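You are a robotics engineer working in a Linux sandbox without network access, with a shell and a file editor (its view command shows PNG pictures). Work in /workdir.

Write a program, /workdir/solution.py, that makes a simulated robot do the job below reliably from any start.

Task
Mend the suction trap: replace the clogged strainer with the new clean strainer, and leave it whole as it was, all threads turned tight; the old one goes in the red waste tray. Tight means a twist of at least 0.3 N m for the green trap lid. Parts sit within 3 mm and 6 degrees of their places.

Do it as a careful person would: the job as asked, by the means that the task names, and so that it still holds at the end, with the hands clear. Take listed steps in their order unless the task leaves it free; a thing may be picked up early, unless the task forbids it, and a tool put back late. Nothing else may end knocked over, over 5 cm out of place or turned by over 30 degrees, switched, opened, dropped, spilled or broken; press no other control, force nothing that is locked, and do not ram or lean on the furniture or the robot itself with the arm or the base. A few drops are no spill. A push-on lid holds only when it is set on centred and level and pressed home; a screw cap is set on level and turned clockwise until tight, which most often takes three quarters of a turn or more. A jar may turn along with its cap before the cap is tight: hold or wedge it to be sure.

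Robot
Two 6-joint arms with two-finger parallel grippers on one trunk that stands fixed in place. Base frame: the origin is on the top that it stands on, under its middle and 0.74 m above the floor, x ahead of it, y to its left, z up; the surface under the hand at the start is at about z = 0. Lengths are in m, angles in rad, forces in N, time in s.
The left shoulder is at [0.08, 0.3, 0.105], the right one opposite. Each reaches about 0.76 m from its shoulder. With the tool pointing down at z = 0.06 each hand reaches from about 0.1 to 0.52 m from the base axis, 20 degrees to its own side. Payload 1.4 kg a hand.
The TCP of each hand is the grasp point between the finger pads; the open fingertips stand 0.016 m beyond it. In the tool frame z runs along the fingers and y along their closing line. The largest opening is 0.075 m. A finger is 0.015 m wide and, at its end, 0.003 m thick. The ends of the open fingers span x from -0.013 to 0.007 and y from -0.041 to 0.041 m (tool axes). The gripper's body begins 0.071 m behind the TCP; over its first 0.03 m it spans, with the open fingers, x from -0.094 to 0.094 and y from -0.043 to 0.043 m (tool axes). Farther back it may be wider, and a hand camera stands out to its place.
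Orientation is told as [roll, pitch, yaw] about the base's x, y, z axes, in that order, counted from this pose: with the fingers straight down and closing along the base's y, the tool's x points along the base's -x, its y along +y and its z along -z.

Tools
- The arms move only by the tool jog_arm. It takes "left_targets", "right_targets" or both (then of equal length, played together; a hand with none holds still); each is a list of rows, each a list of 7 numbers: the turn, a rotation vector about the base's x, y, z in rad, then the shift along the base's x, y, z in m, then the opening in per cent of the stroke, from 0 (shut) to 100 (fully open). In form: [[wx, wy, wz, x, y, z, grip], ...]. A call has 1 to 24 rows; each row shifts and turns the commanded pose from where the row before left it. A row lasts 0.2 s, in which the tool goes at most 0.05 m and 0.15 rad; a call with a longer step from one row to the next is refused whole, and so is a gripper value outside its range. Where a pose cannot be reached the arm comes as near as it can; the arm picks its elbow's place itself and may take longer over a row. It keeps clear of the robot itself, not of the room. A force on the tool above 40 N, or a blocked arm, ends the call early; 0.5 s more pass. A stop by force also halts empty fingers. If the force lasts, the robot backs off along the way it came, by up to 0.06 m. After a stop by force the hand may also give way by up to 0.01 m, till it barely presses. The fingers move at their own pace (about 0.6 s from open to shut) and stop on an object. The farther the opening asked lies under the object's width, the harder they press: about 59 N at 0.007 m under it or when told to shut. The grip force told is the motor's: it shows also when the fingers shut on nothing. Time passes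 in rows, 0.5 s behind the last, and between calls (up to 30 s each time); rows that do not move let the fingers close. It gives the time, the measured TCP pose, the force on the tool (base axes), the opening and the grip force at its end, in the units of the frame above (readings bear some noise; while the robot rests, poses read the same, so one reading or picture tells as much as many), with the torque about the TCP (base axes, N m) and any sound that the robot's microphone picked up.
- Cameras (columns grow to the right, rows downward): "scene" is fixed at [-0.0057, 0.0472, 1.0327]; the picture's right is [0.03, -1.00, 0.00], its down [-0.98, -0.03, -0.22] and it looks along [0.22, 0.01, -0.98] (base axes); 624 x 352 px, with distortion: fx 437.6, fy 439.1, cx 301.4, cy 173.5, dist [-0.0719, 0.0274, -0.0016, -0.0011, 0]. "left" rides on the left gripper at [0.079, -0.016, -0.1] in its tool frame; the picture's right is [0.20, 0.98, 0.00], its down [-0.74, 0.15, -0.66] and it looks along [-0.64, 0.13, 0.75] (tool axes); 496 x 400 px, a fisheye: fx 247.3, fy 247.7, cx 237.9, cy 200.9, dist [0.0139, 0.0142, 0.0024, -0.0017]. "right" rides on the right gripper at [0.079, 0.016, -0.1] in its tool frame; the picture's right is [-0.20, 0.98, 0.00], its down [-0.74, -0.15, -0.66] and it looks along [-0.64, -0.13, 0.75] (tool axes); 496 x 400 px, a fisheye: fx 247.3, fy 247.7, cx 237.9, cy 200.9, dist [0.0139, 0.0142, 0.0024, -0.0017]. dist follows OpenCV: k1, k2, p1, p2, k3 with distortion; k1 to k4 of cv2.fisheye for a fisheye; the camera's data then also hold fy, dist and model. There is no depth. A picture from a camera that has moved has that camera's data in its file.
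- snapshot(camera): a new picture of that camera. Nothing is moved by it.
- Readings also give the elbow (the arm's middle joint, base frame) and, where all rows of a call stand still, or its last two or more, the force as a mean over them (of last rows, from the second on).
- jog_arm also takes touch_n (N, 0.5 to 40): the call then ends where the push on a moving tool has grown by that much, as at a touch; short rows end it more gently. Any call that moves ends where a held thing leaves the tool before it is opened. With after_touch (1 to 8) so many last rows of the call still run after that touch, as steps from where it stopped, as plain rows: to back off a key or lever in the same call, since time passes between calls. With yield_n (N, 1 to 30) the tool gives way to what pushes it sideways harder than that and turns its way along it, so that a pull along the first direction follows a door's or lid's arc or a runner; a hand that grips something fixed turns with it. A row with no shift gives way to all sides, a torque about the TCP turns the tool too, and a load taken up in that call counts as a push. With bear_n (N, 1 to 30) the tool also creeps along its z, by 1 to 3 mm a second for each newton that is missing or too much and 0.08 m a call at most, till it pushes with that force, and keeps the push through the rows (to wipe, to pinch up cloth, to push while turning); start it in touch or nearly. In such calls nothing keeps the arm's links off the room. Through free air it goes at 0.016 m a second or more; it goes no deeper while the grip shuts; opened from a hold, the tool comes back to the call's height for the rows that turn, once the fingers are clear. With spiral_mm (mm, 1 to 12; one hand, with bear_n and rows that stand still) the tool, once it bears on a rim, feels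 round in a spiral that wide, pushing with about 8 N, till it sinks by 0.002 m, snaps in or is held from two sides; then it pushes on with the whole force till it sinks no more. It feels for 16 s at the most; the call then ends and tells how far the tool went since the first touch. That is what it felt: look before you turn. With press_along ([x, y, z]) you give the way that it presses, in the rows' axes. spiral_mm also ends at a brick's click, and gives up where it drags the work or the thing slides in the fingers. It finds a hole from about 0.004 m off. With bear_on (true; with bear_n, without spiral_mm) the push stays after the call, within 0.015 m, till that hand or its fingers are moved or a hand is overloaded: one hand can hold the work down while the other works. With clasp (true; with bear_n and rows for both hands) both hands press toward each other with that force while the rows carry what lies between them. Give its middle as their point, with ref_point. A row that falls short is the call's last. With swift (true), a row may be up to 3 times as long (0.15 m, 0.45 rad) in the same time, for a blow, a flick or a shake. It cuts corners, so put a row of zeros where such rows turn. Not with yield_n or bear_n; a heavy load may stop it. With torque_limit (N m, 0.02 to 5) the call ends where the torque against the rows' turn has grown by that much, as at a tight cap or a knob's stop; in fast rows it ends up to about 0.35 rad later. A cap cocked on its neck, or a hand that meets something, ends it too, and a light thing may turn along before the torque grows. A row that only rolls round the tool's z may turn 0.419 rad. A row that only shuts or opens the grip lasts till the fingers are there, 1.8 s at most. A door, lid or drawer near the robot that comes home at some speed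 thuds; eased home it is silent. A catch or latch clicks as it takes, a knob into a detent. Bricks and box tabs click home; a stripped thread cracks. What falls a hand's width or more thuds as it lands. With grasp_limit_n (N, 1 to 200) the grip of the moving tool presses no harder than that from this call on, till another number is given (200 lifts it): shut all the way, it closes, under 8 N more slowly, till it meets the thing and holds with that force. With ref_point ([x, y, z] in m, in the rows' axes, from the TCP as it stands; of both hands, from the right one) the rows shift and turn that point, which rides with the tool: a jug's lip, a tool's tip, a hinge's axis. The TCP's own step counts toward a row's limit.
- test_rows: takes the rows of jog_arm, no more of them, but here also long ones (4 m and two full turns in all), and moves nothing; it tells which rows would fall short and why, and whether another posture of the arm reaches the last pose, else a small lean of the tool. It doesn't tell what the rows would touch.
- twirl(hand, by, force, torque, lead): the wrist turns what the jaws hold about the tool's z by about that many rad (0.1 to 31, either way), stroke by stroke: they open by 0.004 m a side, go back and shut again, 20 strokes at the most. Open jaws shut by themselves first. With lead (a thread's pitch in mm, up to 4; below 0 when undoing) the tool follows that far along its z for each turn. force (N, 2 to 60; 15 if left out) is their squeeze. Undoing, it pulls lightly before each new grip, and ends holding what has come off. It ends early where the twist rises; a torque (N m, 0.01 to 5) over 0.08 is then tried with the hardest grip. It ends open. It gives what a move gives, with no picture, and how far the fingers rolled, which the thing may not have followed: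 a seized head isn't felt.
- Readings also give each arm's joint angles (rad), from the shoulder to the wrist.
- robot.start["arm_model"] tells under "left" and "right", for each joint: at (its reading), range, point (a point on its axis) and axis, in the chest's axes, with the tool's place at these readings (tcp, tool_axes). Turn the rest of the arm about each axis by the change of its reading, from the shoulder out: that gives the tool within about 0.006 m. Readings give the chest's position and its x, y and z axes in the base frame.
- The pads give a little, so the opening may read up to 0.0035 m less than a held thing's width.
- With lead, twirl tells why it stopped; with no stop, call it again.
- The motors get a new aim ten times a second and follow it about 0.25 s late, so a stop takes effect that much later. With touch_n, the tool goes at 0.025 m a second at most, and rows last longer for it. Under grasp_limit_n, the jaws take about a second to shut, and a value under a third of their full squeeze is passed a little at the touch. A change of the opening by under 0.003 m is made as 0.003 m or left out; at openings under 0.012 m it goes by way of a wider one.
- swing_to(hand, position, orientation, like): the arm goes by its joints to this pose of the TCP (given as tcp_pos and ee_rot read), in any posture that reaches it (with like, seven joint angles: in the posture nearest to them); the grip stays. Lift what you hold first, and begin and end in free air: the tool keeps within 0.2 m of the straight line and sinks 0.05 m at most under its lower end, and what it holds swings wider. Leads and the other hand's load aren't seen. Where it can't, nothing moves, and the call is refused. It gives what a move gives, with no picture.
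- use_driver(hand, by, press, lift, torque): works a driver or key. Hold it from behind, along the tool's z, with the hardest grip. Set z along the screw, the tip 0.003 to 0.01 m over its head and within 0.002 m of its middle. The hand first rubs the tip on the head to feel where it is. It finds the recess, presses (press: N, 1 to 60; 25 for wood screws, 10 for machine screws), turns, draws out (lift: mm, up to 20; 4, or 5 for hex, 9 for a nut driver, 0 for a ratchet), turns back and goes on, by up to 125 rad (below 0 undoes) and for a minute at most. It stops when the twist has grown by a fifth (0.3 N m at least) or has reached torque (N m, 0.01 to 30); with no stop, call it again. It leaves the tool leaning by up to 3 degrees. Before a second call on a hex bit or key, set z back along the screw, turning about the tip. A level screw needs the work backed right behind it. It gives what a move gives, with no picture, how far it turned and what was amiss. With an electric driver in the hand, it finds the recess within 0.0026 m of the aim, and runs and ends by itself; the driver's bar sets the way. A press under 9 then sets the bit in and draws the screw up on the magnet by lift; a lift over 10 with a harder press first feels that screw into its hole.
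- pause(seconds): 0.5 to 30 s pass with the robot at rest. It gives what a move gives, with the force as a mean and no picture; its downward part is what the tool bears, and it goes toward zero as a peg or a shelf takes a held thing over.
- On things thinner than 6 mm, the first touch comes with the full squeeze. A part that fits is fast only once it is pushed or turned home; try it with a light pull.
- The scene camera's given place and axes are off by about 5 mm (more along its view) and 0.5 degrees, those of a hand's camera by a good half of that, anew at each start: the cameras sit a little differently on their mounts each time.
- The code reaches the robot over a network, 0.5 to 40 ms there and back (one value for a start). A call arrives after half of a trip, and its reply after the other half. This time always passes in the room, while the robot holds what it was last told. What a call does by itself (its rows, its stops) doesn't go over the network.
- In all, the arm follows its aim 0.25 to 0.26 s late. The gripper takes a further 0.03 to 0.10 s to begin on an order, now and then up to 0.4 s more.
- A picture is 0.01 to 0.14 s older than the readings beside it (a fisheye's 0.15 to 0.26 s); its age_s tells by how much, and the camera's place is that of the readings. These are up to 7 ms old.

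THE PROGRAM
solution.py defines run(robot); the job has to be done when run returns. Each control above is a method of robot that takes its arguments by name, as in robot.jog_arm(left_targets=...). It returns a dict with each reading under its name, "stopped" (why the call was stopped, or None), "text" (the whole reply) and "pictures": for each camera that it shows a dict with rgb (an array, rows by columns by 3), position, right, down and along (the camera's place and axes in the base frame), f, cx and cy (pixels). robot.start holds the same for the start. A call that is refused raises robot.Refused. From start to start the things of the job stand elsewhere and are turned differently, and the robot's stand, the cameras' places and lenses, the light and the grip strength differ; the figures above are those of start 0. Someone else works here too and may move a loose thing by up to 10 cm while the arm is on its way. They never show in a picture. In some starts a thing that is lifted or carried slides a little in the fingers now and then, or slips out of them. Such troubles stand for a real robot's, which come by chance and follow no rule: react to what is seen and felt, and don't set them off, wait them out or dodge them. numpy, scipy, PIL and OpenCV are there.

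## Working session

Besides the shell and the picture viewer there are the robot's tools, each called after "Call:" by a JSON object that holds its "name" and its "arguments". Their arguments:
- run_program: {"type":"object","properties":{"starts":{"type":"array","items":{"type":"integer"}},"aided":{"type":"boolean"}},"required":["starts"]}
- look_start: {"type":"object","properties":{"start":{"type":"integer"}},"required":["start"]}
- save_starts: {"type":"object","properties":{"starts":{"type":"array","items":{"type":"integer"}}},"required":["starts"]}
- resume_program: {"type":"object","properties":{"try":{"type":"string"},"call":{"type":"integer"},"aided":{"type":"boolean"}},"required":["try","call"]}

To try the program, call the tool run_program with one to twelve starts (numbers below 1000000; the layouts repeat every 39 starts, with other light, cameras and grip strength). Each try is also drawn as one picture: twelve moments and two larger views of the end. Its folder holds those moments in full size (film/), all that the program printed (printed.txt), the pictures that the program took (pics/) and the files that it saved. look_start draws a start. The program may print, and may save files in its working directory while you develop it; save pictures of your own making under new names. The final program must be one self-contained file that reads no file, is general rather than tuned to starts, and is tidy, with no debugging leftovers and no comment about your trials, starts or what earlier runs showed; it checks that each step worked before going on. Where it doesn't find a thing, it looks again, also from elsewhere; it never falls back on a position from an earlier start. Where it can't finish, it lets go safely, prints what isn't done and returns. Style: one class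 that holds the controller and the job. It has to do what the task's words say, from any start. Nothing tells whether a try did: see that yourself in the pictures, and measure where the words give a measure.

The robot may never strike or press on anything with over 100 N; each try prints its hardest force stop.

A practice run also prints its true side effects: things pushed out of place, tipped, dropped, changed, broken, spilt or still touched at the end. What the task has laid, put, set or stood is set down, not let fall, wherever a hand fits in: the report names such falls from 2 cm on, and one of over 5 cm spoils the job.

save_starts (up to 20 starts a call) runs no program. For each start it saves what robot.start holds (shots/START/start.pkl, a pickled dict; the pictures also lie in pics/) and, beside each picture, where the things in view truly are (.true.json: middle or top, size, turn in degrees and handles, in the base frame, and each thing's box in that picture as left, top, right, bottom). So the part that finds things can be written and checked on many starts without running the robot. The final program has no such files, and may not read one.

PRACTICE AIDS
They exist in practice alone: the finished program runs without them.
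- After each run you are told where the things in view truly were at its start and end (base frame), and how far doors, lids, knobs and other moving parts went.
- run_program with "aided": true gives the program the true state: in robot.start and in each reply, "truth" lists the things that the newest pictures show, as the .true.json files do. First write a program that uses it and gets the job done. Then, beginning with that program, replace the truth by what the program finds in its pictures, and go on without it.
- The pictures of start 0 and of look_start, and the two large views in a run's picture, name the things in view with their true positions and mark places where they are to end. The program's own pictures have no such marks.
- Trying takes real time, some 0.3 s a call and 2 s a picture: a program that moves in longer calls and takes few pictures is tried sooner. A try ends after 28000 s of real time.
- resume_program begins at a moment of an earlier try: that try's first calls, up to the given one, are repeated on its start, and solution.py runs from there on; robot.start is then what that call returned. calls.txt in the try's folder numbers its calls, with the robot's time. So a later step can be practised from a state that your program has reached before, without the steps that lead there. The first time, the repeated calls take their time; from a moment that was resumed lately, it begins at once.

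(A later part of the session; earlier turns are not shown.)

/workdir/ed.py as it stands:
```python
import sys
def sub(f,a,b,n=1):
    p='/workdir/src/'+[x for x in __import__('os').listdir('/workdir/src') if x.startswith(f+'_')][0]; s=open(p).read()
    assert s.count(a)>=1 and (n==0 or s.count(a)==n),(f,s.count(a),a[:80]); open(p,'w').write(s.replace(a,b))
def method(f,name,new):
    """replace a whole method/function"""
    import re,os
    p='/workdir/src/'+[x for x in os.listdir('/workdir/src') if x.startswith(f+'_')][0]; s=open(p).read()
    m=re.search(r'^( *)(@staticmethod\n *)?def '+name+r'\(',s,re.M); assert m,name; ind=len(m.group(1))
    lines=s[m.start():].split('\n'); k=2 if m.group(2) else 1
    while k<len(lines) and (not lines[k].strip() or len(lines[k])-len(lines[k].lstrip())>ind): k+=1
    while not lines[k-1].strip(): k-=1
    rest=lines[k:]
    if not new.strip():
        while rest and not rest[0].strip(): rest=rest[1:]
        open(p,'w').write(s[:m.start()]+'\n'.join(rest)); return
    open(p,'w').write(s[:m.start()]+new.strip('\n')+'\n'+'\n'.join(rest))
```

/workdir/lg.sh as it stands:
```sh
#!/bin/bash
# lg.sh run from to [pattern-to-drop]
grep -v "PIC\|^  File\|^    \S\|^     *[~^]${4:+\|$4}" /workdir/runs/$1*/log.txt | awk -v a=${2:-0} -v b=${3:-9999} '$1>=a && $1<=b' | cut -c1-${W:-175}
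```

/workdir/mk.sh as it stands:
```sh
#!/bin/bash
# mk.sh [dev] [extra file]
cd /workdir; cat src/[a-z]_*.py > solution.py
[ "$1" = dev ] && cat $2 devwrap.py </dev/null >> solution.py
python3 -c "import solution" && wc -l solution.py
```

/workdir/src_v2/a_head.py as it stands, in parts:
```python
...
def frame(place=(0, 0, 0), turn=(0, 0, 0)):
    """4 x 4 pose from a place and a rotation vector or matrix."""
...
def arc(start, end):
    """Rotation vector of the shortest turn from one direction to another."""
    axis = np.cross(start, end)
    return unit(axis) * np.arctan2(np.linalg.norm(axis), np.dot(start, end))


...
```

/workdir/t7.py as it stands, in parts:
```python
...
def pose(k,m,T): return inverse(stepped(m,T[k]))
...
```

Call:
{"name": "resume_program", "arguments": {"try": "017_start3", "call": 270, "aided": true}}

```text
start 3: the program ran to its end; ended at 496 s after 46 calls; force stops 0; side effects: none; picture: runs/022_start3/film.png
truly, at the start (base frame, m): suction trap middle [0.401, 0.464, 0.049], turned -62.0 degrees; clean strainer middle [0.215, 0.453, 0.04], turned 72.0 degrees; green trap lid middle [0.401, 0.464, 0.107], turned -59.0 degrees; red waste tray top [0.28, 0.222, 0.004], turned -80.0 degrees; large steel cassette middle [0.31, -0.21, 0.018], turned -90.0 degrees; large cassette lid middle [0.437, -0.21, 0.125], turned to 112.0 degrees (shut 0.0, open 112.0); blue mirror middle [0.327, 0.013, 0.019], turned -90.0 degrees; black spatula middle [0.295, 0.014, 0.019], turned -90.0 degrees; purple burnisher middle [0.263, 0.018, 0.019], turned -90.0 degrees; green plugger middle [0.359, 0.018, 0.019], turned -90.0 degrees; red scaler middle [0.231, 0.018, 0.019], turned -90.0 degrees; instrument rest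 middle [0.31, 0.032, 0.01], turned -90.0 degrees; yellow probe middle [0.391, 0.018, 0.019], turned -90.0 degrees; red waste tray middle [0.28, 0.222, 0.014], turned -80.0 degrees
truly, at the end (base frame, m): suction trap middle [0.401, 0.464, 0.049], turned -62.0 degrees; blue baffle middle [0.402, 0.465, 0.102], turned -44.0 degrees; green trap lid middle [0.418, 0.655, 0.022], turned -80.0 degrees; clogged strainer middle [0.283, 0.223, 0.044], turned -108.0 degrees; red waste tray top [0.28, 0.222, 0.004], turned -80.0 degrees; large steel cassette middle [0.31, -0.21, 0.018], turned -90.0 degrees; red waste tray middle [0.28, 0.222, 0.014], turned -80.0 degrees; large cassette lid middle [0.437, -0.21, 0.125], turned to 112.0 degrees (shut 0.0, open 112.0); purple burnisher middle [0.263, 0.018, 0.019], turned -90.0 degrees; red scaler middle [0.231, 0.018, 0.019], turned -90.0 degrees; black spatula middle [0.295, 0.014, 0.019], turned -90.0 degrees; instrument rest middle [0.31, 0.032, 0.01], turned -90.0 degrees; blue mirror middle [0.327, 0.013, 0.019], turned -90.0 degrees; green plugger middle [0.359, 0.018, 0.019], turned -90.0 degrees; leaflet middle [0.642, 0.572, 0.133], turned -97.0 degrees; yellow probe middle [0.391, 0.018, 0.019], turned -90.0 degrees
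truly, parts that move: large cassette lid turns from 0 (shut) to 112 (open) degrees: 112 at the start, 112 to 112 on the way, 112 at the end
Setback: the green lid is elsewhere than planned.
Setback: the green lid is elsewhere than planned.
Setback: the green lid is elsewhere than planned.
Setback: the green lid is elsewhere than planned.
Setback: the green lid is elsewhere than planned.
Setback: the green lid is not between the fingers.
Setback: the green lid is elsewhere than planned.
Not done: the green lid is not in its place in the suction trap.
Not done: the lid is not turned tight on the mended trap.
calls 316 pics 17 clock 495.8 cpu 20
```

```bash
cd /workdir && W=165 ./lg.sh 022_start3 0 999 "settle\|follow\|see_trap\|see waste\|see clog" | head -70
```

```text
 271    0.0 find_astray green lid
 273  422.4  travel left to [387 477 170] miss [-1.0 1.7 1.7 8.8 -9.3 0.8] room [74.3 32.3 32.3]
 274  422.4  see green lid True 0.69/0.86/1.00 0.92/0.99/1.00 (40) at [424 660 41] tilt 179.9 err [5.7 5.4 -2.2] ttilt 180 rel [1.2 3.4 -2.2]
 274  422.4  see_astray green lid True  at [424 660 41] tilt 179.9 err [5.7 5.4 -2.2] ttilt 180 rel [1.2 3.4 -2.2]
 274  422.4 move green lid suction trap
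 274  422.4  plan_move left w 0.006 lean -150 rest 132 cost 8.57 table [280 645 0]
 274  422.4  take green lid 
 276  430.4   travel left to [360 650 132] miss [4.0 2.3 -0.8 3.3 -5.1 -2.3] room [34.0 34.0 74.0]
 277  430.4   see green lid True 0.96/0.98/1.00 at [422 659 49] tilt 179.9 err [4.0 4.5 5.4] ttilt 180 rel [-0.6 2.5 5.4]
 277  430.4   !! take the green lid is elsewhere than planned
 277  430.4  !! move the green lid is elsewhere than planned
 277  430.4 recover 
 279  432.5 move green lid suction trap
 279  432.5  plan_move left w 0.006 lean -132 rest 132 cost 8.65 table [280 645 0]
 279  432.5  take green lid 
 281  438.9   travel left to [354 608 120] miss [-2.0 -1.6 -2.0 -4.4 -1.4 -1.6] room [104.9 77.9 104.9]
 282  438.9   see green lid True 0.88/0.97/1.00 at [423 659 46] tilt 179.9 err [5.1 4.3 2.9] ttilt 180 rel [0.5 2.3 2.9]
 282  438.9   !! take the green lid is elsewhere than planned
 282  438.9  !! move the green lid is elsewhere than planned
 282  438.9 recover 
 284  441.2 move green lid suction trap
 284  441.2  plan_move left w 0.006 lean -132 rest 132 cost 8.50 table [280 645 0]
 284  441.2  take green lid 
 286  446.9   travel left to [340 643 117] miss [0.9 -0.6 -0.6 2.5 4.7 1.4] room [153.4 102.5 102.5]
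 287  446.9   see green lid True 0.89/0.97/1.00 at [422 658 45] tilt 179.9 err [4.2 2.8 1.6] ttilt 180 rel [-0.3 0.8 1.6]
 287  446.9   !! take the green lid is elsewhere than planned
 287  446.9  !! move the green lid is elsewhere than planned
 287  446.9 recover 
 289  449.1 move green lid suction trap
 289  449.1  plan_move left w 0.006 lean -132 rest 132 cost 9.48 table [280 645 0]
 289  449.1  take green lid 
 291  453.9   travel left to [341 634 116] miss [0.5 1.0 -3.3 -4.4 5.9 1.8] room [150.7 101.2 101.2]
 292  453.9   see green lid True 0.92/0.97/1.00 at [422 658 44] tilt 179.9 err [3.6 3.4 0.8] ttilt 180 rel [-0.9 1.4 0.8]
 292  453.9   !! take the green lid is elsewhere than planned
 292  453.9  !! move the green lid is elsewhere than planned
 292  453.9 recover 
 294  456.1 move green lid suction trap
 294  456.1  plan_move left w 0.006 lean -132 rest 132 cost 8.89 table [280 645 0]
 294  456.1  take green lid 
 296  460.9   travel left to [341 632 115] miss [-1.3 0.4 3.3 6.7 -5.6 -3.8] room [148.5 100.4 100.4]
 297  460.9   see green lid True 0.94/0.97/1.00 at [421 658 45] tilt 179.9 err [2.9 2.8 1.2] ttilt 180 rel [-1.7 0.8 1.2]
 297  460.9   !! take the green lid is elsewhere than planned
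 297  460.9  !! move the green lid is elsewhere than planned
 297  460.9 recover 
 299  463.4 move green lid suction trap
 299  463.4  plan_move left w 0.006 lean -132 rest 132 cost 8.78 table [280 645 0]
 299  463.4  take green lid 
 301  468.3   travel left to [337 645 116] miss [0.4 2.3 1.2 -0.6 2.3 4.8] room [144.7 100.8 100.8]
 302  468.3   see green lid True 0.94/0.96/1.00 at [420 657 44] tilt 179.9 err [2.4 2.3 0.8] ttilt 180 rel [-2.2 0.3 0.8]
 304  470.7   see green lid True 0.94/0.94/1.00 at [419 657 43] tilt 179.9 err [1.3 1.6 -0.0] ttilt 180 rel [-3.3 -0.4 -0.0]
 309  481.4   see green lid True 0.77/0.89/0.99 at [418 659 43] tilt 179.9 err [-0.2 3.6 -0.7] ttilt 180 rel [-4.8 1.6 -0.7]
 309  481.4   !! take the green lid is not between the fingers
 309  481.4  !! move the green lid is not between the fingers
 309  481.4 recover 
 311  484.8 move green lid suction trap
 311  484.8  plan_move left w 0.006 lean -150 rest 132 cost 9.09 table [280 645 0]
 311  484.8  take green lid 
 313  490.3   travel left to [355 644 133] miss [3.9 -2.4 7.7 12.2 -15.4 -22.8] room [81.3 74.0 74.0]
 314  490.3   see green lid True 0.93/0.97/1.00 at [419 656 44] tilt 179.9 err [0.6 0.6 0.4] ttilt 180 rel [-4.0 -1.4 0.4]
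 314  490.3   !! take the green lid is elsewhere than planned
 314  490.3  !! move the green lid is elsewhere than planned
 314  490.3 recover 
 315  492.3 recover 
 315  492.3 withdraw left
 316  495.8  travel left to [253 406 190] miss [1.5 -1.6 -2.2 -2.4 1.5 -4.1] room [124.6 60.3 60.3]
 316  495.8 recover 
 316  495.8 left errors [-4.6 -5.5 17.5 -26.3 -1.7 -20.8 0.5 0.8 2.8 -3.8 0.5 2.3 403.6 465.1 -1083.6] lag [6.2 6.5 -2.8 -14.7 2.2 5.8 9.0 19.8 16.1 22.4 8.9 4.6]
 316  495.8 right errors [0.0 0.0 0.0 0.0 0.0 0.0 -2.1 0.4 -3.4 -1.5 -0.0 0.6 0.0 0.0 0.0] lag [2.7 1.4 -8.9 -6.0 -8.1 1.9 6.4 6.9 12.5 9.4 10.2 9.6]
```

```bash
cd /workdir && python3 - <<'E'
from ed import *
method('d','axial','''
def axial(pose, yaw):
    """The pose with the same place and z axis, but with a given yaw about that axis."""
    level = frame(turn=(0, np.pi * (pose[2, 2] < -0.92), 0))
    return frame(pose[:3, 3], arc(level[:3, 2], pose[:3, 2])) @ level @ frame(turn=(0, 0, yaw))
''')
E
./mk.sh dev extra.py
```

```text
1865 solution.py
```

Call:
{"name": "resume_program", "arguments": {"try": "017_start3", "call": 270, "aided": true}}

```text
start 3: the program ran to its end; ended at 1048 s after 404 calls; force stops 0; side effects: none; picture: runs/023_start3/film.png
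truly, at the start (base frame, m): suction trap middle [0.401, 0.464, 0.049], turned -62.0 degrees; clean strainer middle [0.215, 0.453, 0.04], turned 72.0 degrees; green trap lid middle [0.401, 0.464, 0.107], turned -59.0 degrees; red waste tray top [0.28, 0.222, 0.004], turned -80.0 degrees; large steel cassette middle [0.31, -0.21, 0.018], turned -90.0 degrees; large cassette lid middle [0.437, -0.21, 0.125], turned to 112.0 degrees (shut 0.0, open 112.0); blue mirror middle [0.327, 0.013, 0.019], turned -90.0 degrees; black spatula middle [0.295, 0.014, 0.019], turned -90.0 degrees; purple burnisher middle [0.263, 0.018, 0.019], turned -90.0 degrees; green plugger middle [0.359, 0.018, 0.019], turned -90.0 degrees; red scaler middle [0.231, 0.018, 0.019], turned -90.0 degrees; instrument rest middle [0.31, 0.032, 0.01], turned -90.0 degrees; yellow probe middle [0.391, 0.018, 0.019], turned -90.0 degrees; red waste tray middle [0.28, 0.222, 0.014], turned -80.0 degrees
truly, at the end (base frame, m): suction trap middle [0.401, 0.464, 0.049], turned -62.0 degrees; green trap lid middle [0.401, 0.464, 0.107], turned -46.0 degrees; clogged strainer middle [0.283, 0.223, 0.044], turned -108.0 degrees; red waste tray top [0.28, 0.222, 0.004], turned -80.0 degrees; red waste tray middle [0.28, 0.222, 0.014], turned -80.0 degrees; large steel cassette middle [0.31, -0.21, 0.018], turned -90.0 degrees; large cassette lid middle [0.437, -0.21, 0.125], turned to 112.0 degrees (shut 0.0, open 112.0); purple burnisher middle [0.263, 0.018, 0.019], turned -90.0 degrees; red scaler middle [0.231, 0.018, 0.019], turned -90.0 degrees; black spatula middle [0.295, 0.014, 0.019], turned -90.0 degrees; instrument rest middle [0.31, 0.032, 0.01], turned -90.0 degrees; blue mirror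 middle [0.327, 0.013, 0.019], turned -90.0 degrees; green plugger middle [0.359, 0.018, 0.019], turned -90.0 degrees; leaflet middle [0.642, 0.572, 0.133], turned -97.0 degrees; yellow probe middle [0.391, 0.018, 0.019], turned -90.0 degrees
truly, parts that move: large cassette lid turns from 0 (shut) to 112 (open) degrees: 112 at the start, 112 to 112 on the way, 112 at the end
Setback: the green lid is not seen in the fingers.
The trap is mended.
calls 674 pics 73 clock 1047.8 cpu 47
```

```bash
cd /workdir && W=150 ./lg.sh 023_start3 0 999 "settle\|follow\|see_trap\|see waste\|see clog\|!! move\|errors" | head -64
```

```text
 271    0.0 find_astray green lid
 273  422.5  travel left to [387 477 170] miss [-1.1 1.5 0.9 4.3 -7.2 1.3] room [74.3 32.3 32.3]
 274  422.5  see green lid True 0.72/0.98/1.00 0.92/0.99/1.00 (40) at [425 662 41] tilt 179.9 err [6.5 7.0 -2.3] ttilt 180 rel [1.4 4.5 -2.3]
 274  422.5  see_astray green lid True  at [425 662 41] tilt 179.9 err [6.5 7.0 -2.3] ttilt 180 rel [1.4 4.5 -2.3]
 274  422.5 move green lid suction trap
 274  422.5  plan_move left w 0.006 lean -150 rest 132 cost 8.57 table [280 645 0]
 274  422.5  take green lid 
 276  430.1   travel left to [360 656 132] miss [0.5 0.6 1.2 5.9 -4.6 -2.3] room [29.5 26.1 73.9]
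 277  430.1   see green lid True 0.95/0.98/1.00 at [422 659 48] tilt 179.9 err [4.2 3.8 4.8] ttilt 180 rel [-0.9 1.2 4.8]
 281  434.8   see green lid True 0.98/0.97/1.00 at [420 659 48] tilt 179.9 err [1.7 3.7 4.2] ttilt 180 rel [-3.4 1.2 4.2]
 285  439.5   see green lid True 0.93/0.96/0.97 at [419 659 45] tilt 179.9 err [1.4 4.3 2.0] ttilt 180 rel [-3.7 1.8 2.0]
 292  448.8   squeeze 0.0051 F[-3 -5 0] M[0.04 -0.01 -0.03] 32.5
 294  450.8   see_load True 0.89/0.97/0.96 at [421 662 72] tilt 179.5 err [2.8 2.6 1.6] ttilt 179 rel [-2.3 0.1 1.6] grip [17.6 -40.8 39.9] axis [28.6
 294  450.8  plan_move left w 0.006 lean -150 rest 132 cost 7.54 table [280 645 0]
 294  450.8  leave green lid 
 296  459.0   travel left to [247 617 101] miss [3.2 1.2 1.0 2.1 -14.4 -9.6] room [29.4 28.5 50.0]
 297  459.0   see_load True 0.93/0.98/0.97 at [265 651 93] tilt 132.4 err [2.5 0.9 3.0] ttilt 132 rel [-2.6 -1.6 3.0] grip [17.4 -41.1 40.2] axis [28.
 299  462.5   sink -4 above 6.6 xy [0.5 1.5] F[-1 -1 4] M[0.03 0.01 0.02]
 303  467.2 find_astray green lid
 305  473.9  travel left to [264 621 170] miss [-0.7 -0.3 2.4 9.7 2.1 5.3] room [109.6 93.2 97.9]
 306  473.9  see green lid True 0.95/0.98/1.00 0.96/0.98/1.00 (22) at [272 654 47] tilt 131.8 err [3.0 2.0 1.8] ttilt 132 rel [-0.3 1.7 1.8]
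 306  473.9  see_astray green lid True  at [272 654 47] tilt 131.8 err [3.0 2.0 1.8] ttilt 132 rel [-0.3 1.7 1.8]
 306  473.9 move green lid suction trap
 306  473.9  plan_move left w 0.006 lean -132 rest 132 cost 9.09 table [270 655 0]
 306  473.9  take green lid 
 308  483.5   travel left to [242 619 148] miss [-2.2 0.5 -6.3 -10.8 13.1 1.2] room [71.1 54.4 54.4]
 309  483.5   see green lid True 0.94/0.98/1.00 at [272 654 46] tilt 131.8 err [3.4 1.8 0.6] ttilt 132 rel [0.2 1.5 0.6]
 311  486.2   see green lid True 0.82/0.98/1.00 at [271 654 46] tilt 131.8 err [2.7 2.5 0.8] ttilt 132 rel [-0.6 2.1 0.8]
 314  489.7   see green lid True 0.78/0.95/0.98 at [271 654 46] tilt 131.8 err [2.1 2.4 1.0] ttilt 132 rel [-1.2 2.1 1.0]
 318  495.5   squeeze 0.0054 F[1 2 2] M[0.05 -0.01 0.03] 32.5
 320  497.4   see_load False x (8) at [272 654 75] tilt 131.8 err [8.2 -4.7 0.8] ttilt 132 rel [5.0 -5.1 0.8] grip [31.9 -40.7 31.0] axis [42.2 0.3]
 320  497.4   !! take the green lid is not seen in the fingers
 320  497.4 recover 
 322  501.0 move green lid suction trap
 322  501.0  plan_move left w 0.006 lean -133 rest 132 cost 7.21 table [270 655 0]
 322  501.0  leave green lid 
 323  504.5   travel left to [230 638 99] miss [-1.1 -0.7 1.1 1.3 -5.1 1.1] room [112.1 50.0 50.0]
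 324  504.5   see_load True x 0.45/0.91/0.98 (8) at [258 670 94] tilt 136.3 err [2.8 0.8 1.5] ttilt 133 rel [-0.4 0.5 1.5] grip [23.7 -42.8 32.9] axis
 327  507.9   see_load True 0.84/0.93/0.97 at [260 663 90] tilt 129.8 err [3.3 0.4 3.4] ttilt 128 rel [0.0 0.1 3.4] grip [24.6 -44.1 31.1] axis [40.2 
 329  509.9   see_load True 0.86/0.94/0.97 at [260 665 88] tilt 131.1 err [2.3 0.2 2.7] ttilt 130 rel [-1.0 -0.2 2.7] grip [24.3 -44.3 31.7] axis [40.
 331  513.5   sink -4 above 5.8 xy [-0.7 0.0] F[-0 6 7] M[0.13 0.03 -0.03]
 335  518.3 find_astray green lid
 336  523.5  travel left to [254 629 170] miss [-1.8 -1.1 -2.3 -9.2 7.3 5.3] room [110.2 90.8 97.4]
 337  523.5  see green lid True 0.92/0.98/1.00 0.97/0.98/1.00 (22) at [246 620 46] tilt 131.8 err [4.0 0.2 0.9] ttilt 131 rel [1.9 0.1 0.9]
 337  523.5  see_astray green lid True  at [246 620 46] tilt 131.8 err [4.0 0.2 0.9] ttilt 131 rel [1.9 0.1 0.9]
 337  523.5 move green lid suction trap
 337  523.5  plan_move left w 0.006 lean 155 rest 132 cost 8.89 table [245 625 0]
 337  523.5  take green lid 
 339  531.5   travel left to [207 568 137] miss [0.8 1.5 -0.3 5.6 5.5 -3.2] room [79.1 48.6 48.6]
 340  531.5   see green lid True 0.99/0.98/1.00 at [247 621 45] tilt 131.8 err [4.7 1.8 0.1] ttilt 131 rel [2.6 1.7 0.1]
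 344  536.4   see green lid True 0.99/0.98/0.94 at [245 621 45] tilt 131.8 err [3.3 1.8 0.1] ttilt 131 rel [1.2 1.7 0.1]
 347  539.9   see green lid True 0.90/0.96/0.79 at [245 621 45] tilt 131.8 err [2.7 1.1 -0.2] ttilt 131 rel [0.6 1.0 -0.2]
 350  544.2   squeeze 0.0064 F[1 4 -1] M[-0.01 0.03 0.02] 39.9
 352  546.1   see_load True 0.96/0.97/0.81 at [247 620 73] tilt 134.7 err [3.0 0.7 -0.8] ttilt 134 rel [0.9 0.6 -0.8] grip [-18.7 39.8 41.8] axis [-21
 352  546.1  plan_move left w 0.006 lean 158 rest 132 cost 7.33 table [245 625 0]
 352  546.1  leave green lid 
 353  549.1   travel left to [217 591 97] miss [1.5 0.2 -0.8 0.7 -3.7 -9.3] room [29.6 29.6 50.0]
 354  549.1   see_load True 0.97/0.93/0.81 at [230 628 96] tilt 131.8 err [2.4 2.3 1.7] ttilt 132 rel [0.4 2.2 1.7] grip [-18.6 39.6 41.5] axis [-21.8
 356  552.9   sink -4 above 5.2 xy [-1.2 -0.2] F[-1 -0 8] M[0.14 -0.03 -0.01]
 360  557.6 find_astray green lid
 361  562.9  travel left to [229 599 170] miss [-0.8 -1.2 -1.1 -1.5 6.5 5.0] room [104.2 92.2 94.5]
 362  562.9  see green lid True 0.75/0.97/1.00 0.98/0.98/1.00 (22) at [231 613 47] tilt 131.8 err [3.0 -0.5 1.3] ttilt 132 rel [-3.2 -0.1 1.3]
 362  562.9  see_astray green lid True  at [231 613 47] tilt 131.8 err [3.0 -0.5 1.3] ttilt 132 rel [-3.2 -0.1 1.3]
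 362  562.9 move green lid suction trap
```

```bash
cd /workdir && ls && wc -l src/*.py && cat mk.sh && cat src/a_head.py src/b_shapes.py
```

```text
calib.py
crop.py
data.py
dev.py
devwrap.py
e1.py
e2.py
e3.py
e4.py
e5.py
e6.py
ed.py
exlib.py
extra.py
kin.py
kin_obs.pkl
lg.sh
mk.sh
mont.py
mount.pkl
p1.py
p2.py
p3.py
p4.py
p5.py
p6.py
pics
plot.py
replay.py
res.py
runs
shots
solution.py
src
src_v1
src_v2
start0
summ.py
t1.py
t10.py
t11.py
t12.py
t13.py
t14.py
t15.py
t16.py
t17.py
t18.py
t19.py
t2.py
t20.py
t3.py
t30.py
t31.py
t4.py
t5.py
t6.py
t7.py
t8.py
t9.py
vis0.py
viz
   58 src/a_head.py
   90 src/b_shapes.py
  176 src/c_pictures.py
  293 src/d_things.py
  663 src/f_control.py
  472 src/g_job.py
 1752 total
#!/bin/bash
# mk.sh [dev] [extra file]
cd /workdir; cat src/[a-z]_*.py > solution.py
[ "$1" = dev ] && cat $2 devwrap.py </dev/null >> solution.py
python3 -c "import solution" && wc -l solution.py
"""Mend the suction trap: lid off, baffle out, change the strainer, baffle in, lid on and tight."""
from types import SimpleNamespace as Record

import cv2
import numpy as np
from scipy.spatial.transform import Rotation

UP = np.array([0.0, 0.0, 1.0])
TOOL_DOWN = np.diag([-1.0, 1.0, -1.0])


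# ---------------------------------------------------------------- rigid motions

def frame(place=(0, 0, 0), turn=(0, 0, 0)):
    """4 x 4 pose from a place and a rotation vector or matrix."""
    pose = np.eye(4)
    turn = np.asarray(turn, float)
    pose[:3, :3] = turn if turn.ndim == 2 else cv2.Rodrigues(turn)[0]
    pose[:3, 3] = place
    return pose


def inverse(pose):
    return frame(-pose[:3, :3].T @ pose[:3, 3], pose[:3, :3].T)


def carry(pose, points):
    return np.asarray(points, float) @ pose[:3, :3].T + pose[:3, 3]


def unit(vectors):
    return vectors / (np.linalg.norm(vectors, axis=-1, keepdims=True) + 1e-12)


def gap(start, end):
    """Shift and rotation vector that lead from one pose to another."""
    turn = Rotation.from_matrix(end[:3, :3] @ start[:3, :3].T).as_rotvec()
    return np.r_[end[:3, 3] - start[:3, 3], turn]


def stepped(pose, step):
    """The pose shifted by step[:3] and turned about its own origin by step[3:]."""
    return frame(pose[:3, 3] + step[:3], frame(turn=step[3:])[:3, :3] @ pose[:3, :3])


def swung(pose, point, turn):
    """The pose turned about a point."""
    return frame(point, turn) @ frame(-np.asarray(point)) @ pose


def arc(start, end):
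    """Rotation vector of the shortest turn from one direction to another."""
    axis = np.cross(start, end)
    return unit(axis) * np.arctan2(np.linalg.norm(axis), np.dot(start, end))


def wrapped(angle):
    return (angle + np.pi) % (2 * np.pi) - np.pi


# ---------------------------------------------------------------- shapes

NOTHING, GREEN, BLUE, YELLOW, RED, WHITE, SLATE, MESH, FINGER, UNSURE = range(10)


def turned(colours, profile, place=np.eye(4)):
    """Solid of revolution from (radius, height) pairs in mm, with a colour for each face."""
    profile = np.reshape(profile, (-1, 2)) / 1000
    return Record(profile=profile, place=place, colours=np.resize(colours, len(profile) - 1))


def tapered(colour, low, high, place=np.eye(4)):
    """Convex solid between two rectangles, each (z, least x, most x, least y, most y) in mm."""
    corners = np.array([[r[i], r[j], r[0]] for r in (low, high)
                        for i, j in ((1, 3), (2, 3), (2, 4), (1, 4))]) / 1000
    faces = corners[[(0, 1, 2), (4, 5, 6), (0, 1, 4), (1, 2, 5), (2, 3, 6), (3, 0, 7)]]
    normals = unit(np.cross(faces[:, 1] - faces[:, 0], faces[:, 2] - faces[:, 0]))
    normals *= np.sign(np.sum(normals * (faces[:, 0] - corners.mean(0)), 1))[:, None]
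    edges = [(k + i, k + (i + 1) % 4) for k in (0, 4) for i in range(4)] + [(i, i + 4) for i in range(4)]
    return Record(profile=None, place=place, colours=np.full(6, colour), normals=normals,
                  levels=np.sum(normals * faces[:, 0], 1), edges=corners[edges])


def meet(solid, eye, rays):
    """Distance along each ray to a solid and the face that is met, all in the solid's frame."""
    with np.errstate(all='ignore'):
        if solid.profile is None:
            rate = rays @ solid.normals.T
            reach = (solid.levels - solid.normals @ eye) / rate
            enter = np.where(rate < 0, reach, -np.inf)
            leave = np.where(rate >= 0, reach, np.inf).min(1)
            near = enter.max(1)
            return np.where((near < leave) & (near > 0), near, np.inf), enter.argmax(1)
        (r0, z0), (dr, dz) = solid.profile[:-1].T, np.diff(solid.profile, axis=0).T
        flat = np.abs(dz) < 1e-6
        rise, spread = rays[:, 2:], np.sum(rays[:, :2] ** 2, 1, keepdims=True)
        drift, off = rays[:, :2] @ eye[:2, None], eye[:2] @ eye[:2]
        slope = dr / np.where(flat, 1, dz)
        radius = r0 + slope * (eye[2] - z0)
        a, b = spread - (slope * rise) ** 2, drift - radius * slope * rise
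        root = np.sqrt(b * b - a * (off - radius ** 2))
        near = np.full(a.shape, np.inf)
        for sign in (-1, 1):
            reach = np.where(flat, (z0 - eye[2]) / rise, (sign * root - b) / a)
            share = np.where(flat, (np.sqrt(off + reach * (2 * drift + reach * spread)) - r0) / dr,
                             (eye[2] + reach * rise - z0) / dz)
            near = np.where((share >= 0) & (share <= 1) & (reach > 0) & (reach < near), reach, near)
        return near.min(1), near.argmin(1)


def cast(scene, rays):
    """Distance, colour and face that camera rays meet in a list of (shape, pose in the camera)."""
    near = np.full(len(rays), np.inf)
    colour, face = np.zeros((2, len(rays)), int)
    solids = [(solid, pose) for shape, pose in scene for solid in shape]
    for number, (solid, pose) in enumerate(solids, 1):
        back = inverse(pose @ solid.place)
        reach, met = meet(solid, back[:3, 3], rays @ back[:3, :3].T)
        front = reach < near
        near[front], colour[front], face[front] = reach[front], solid.colours[met[front]], 100 * number + met[front]
    return near, colour, face


def contours(shape, eye, pitch):
    """Points and tangents on all creases and outlines of a shape that is seen from an eye."""
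    points, tangents = [], []
    for solid in shape:
        own = []
        if solid.profile is None:
            lines = list(solid.edges)
        else:
            lines, seen = [], carry(inverse(solid.place), eye)
            for radius, height in solid.profile[solid.profile[:, 0] > 0]:
                angle = np.linspace(0, 2 * np.pi, int(2 * np.pi * radius / pitch) + 4, endpoint=False)
                cos, sin = np.cos(angle), np.sin(angle)
                own.append((np.c_[radius * cos, radius * sin, height + 0 * cos], np.c_[-sin, cos, 0 * cos]))
            for (r0, z0), (r1, z1) in zip(solid.profile, solid.profile[1:]):
                if abs(z1 - z0) > pitch:
                    cos = (r0 + (r1 - r0) / (z1 - z0) * (seen[2] - z0)) / (np.hypot(*seen[:2]) + 1e-9)
                    for angle in np.arctan2(seen[1], seen[0]) + np.array([-1, 1]) * np.arccos(np.clip(cos, -1, 1)):
                        lines.append([(r * np.cos(angle), r * np.sin(angle), z) for r, z in ((r0, z0), (r1, z1))])
        for start, end in np.reshape(lines, (-1, 2, 3)):
            count = int(np.linalg.norm(end - start) / pitch)
            share = (np.arange(count)[:, None] + 0.5) / max(count, 1)
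            own.append((start + share * (end - start), np.tile(unit(end - start), (count, 1))))
        points.append(carry(solid.place, np.vstack([p for p, _ in own])))
        tangents.append(np.vstack([t for _, t in own]) @ solid.place[:3, :3].T)
    return np.vstack(points), np.vstack(tangents)
```

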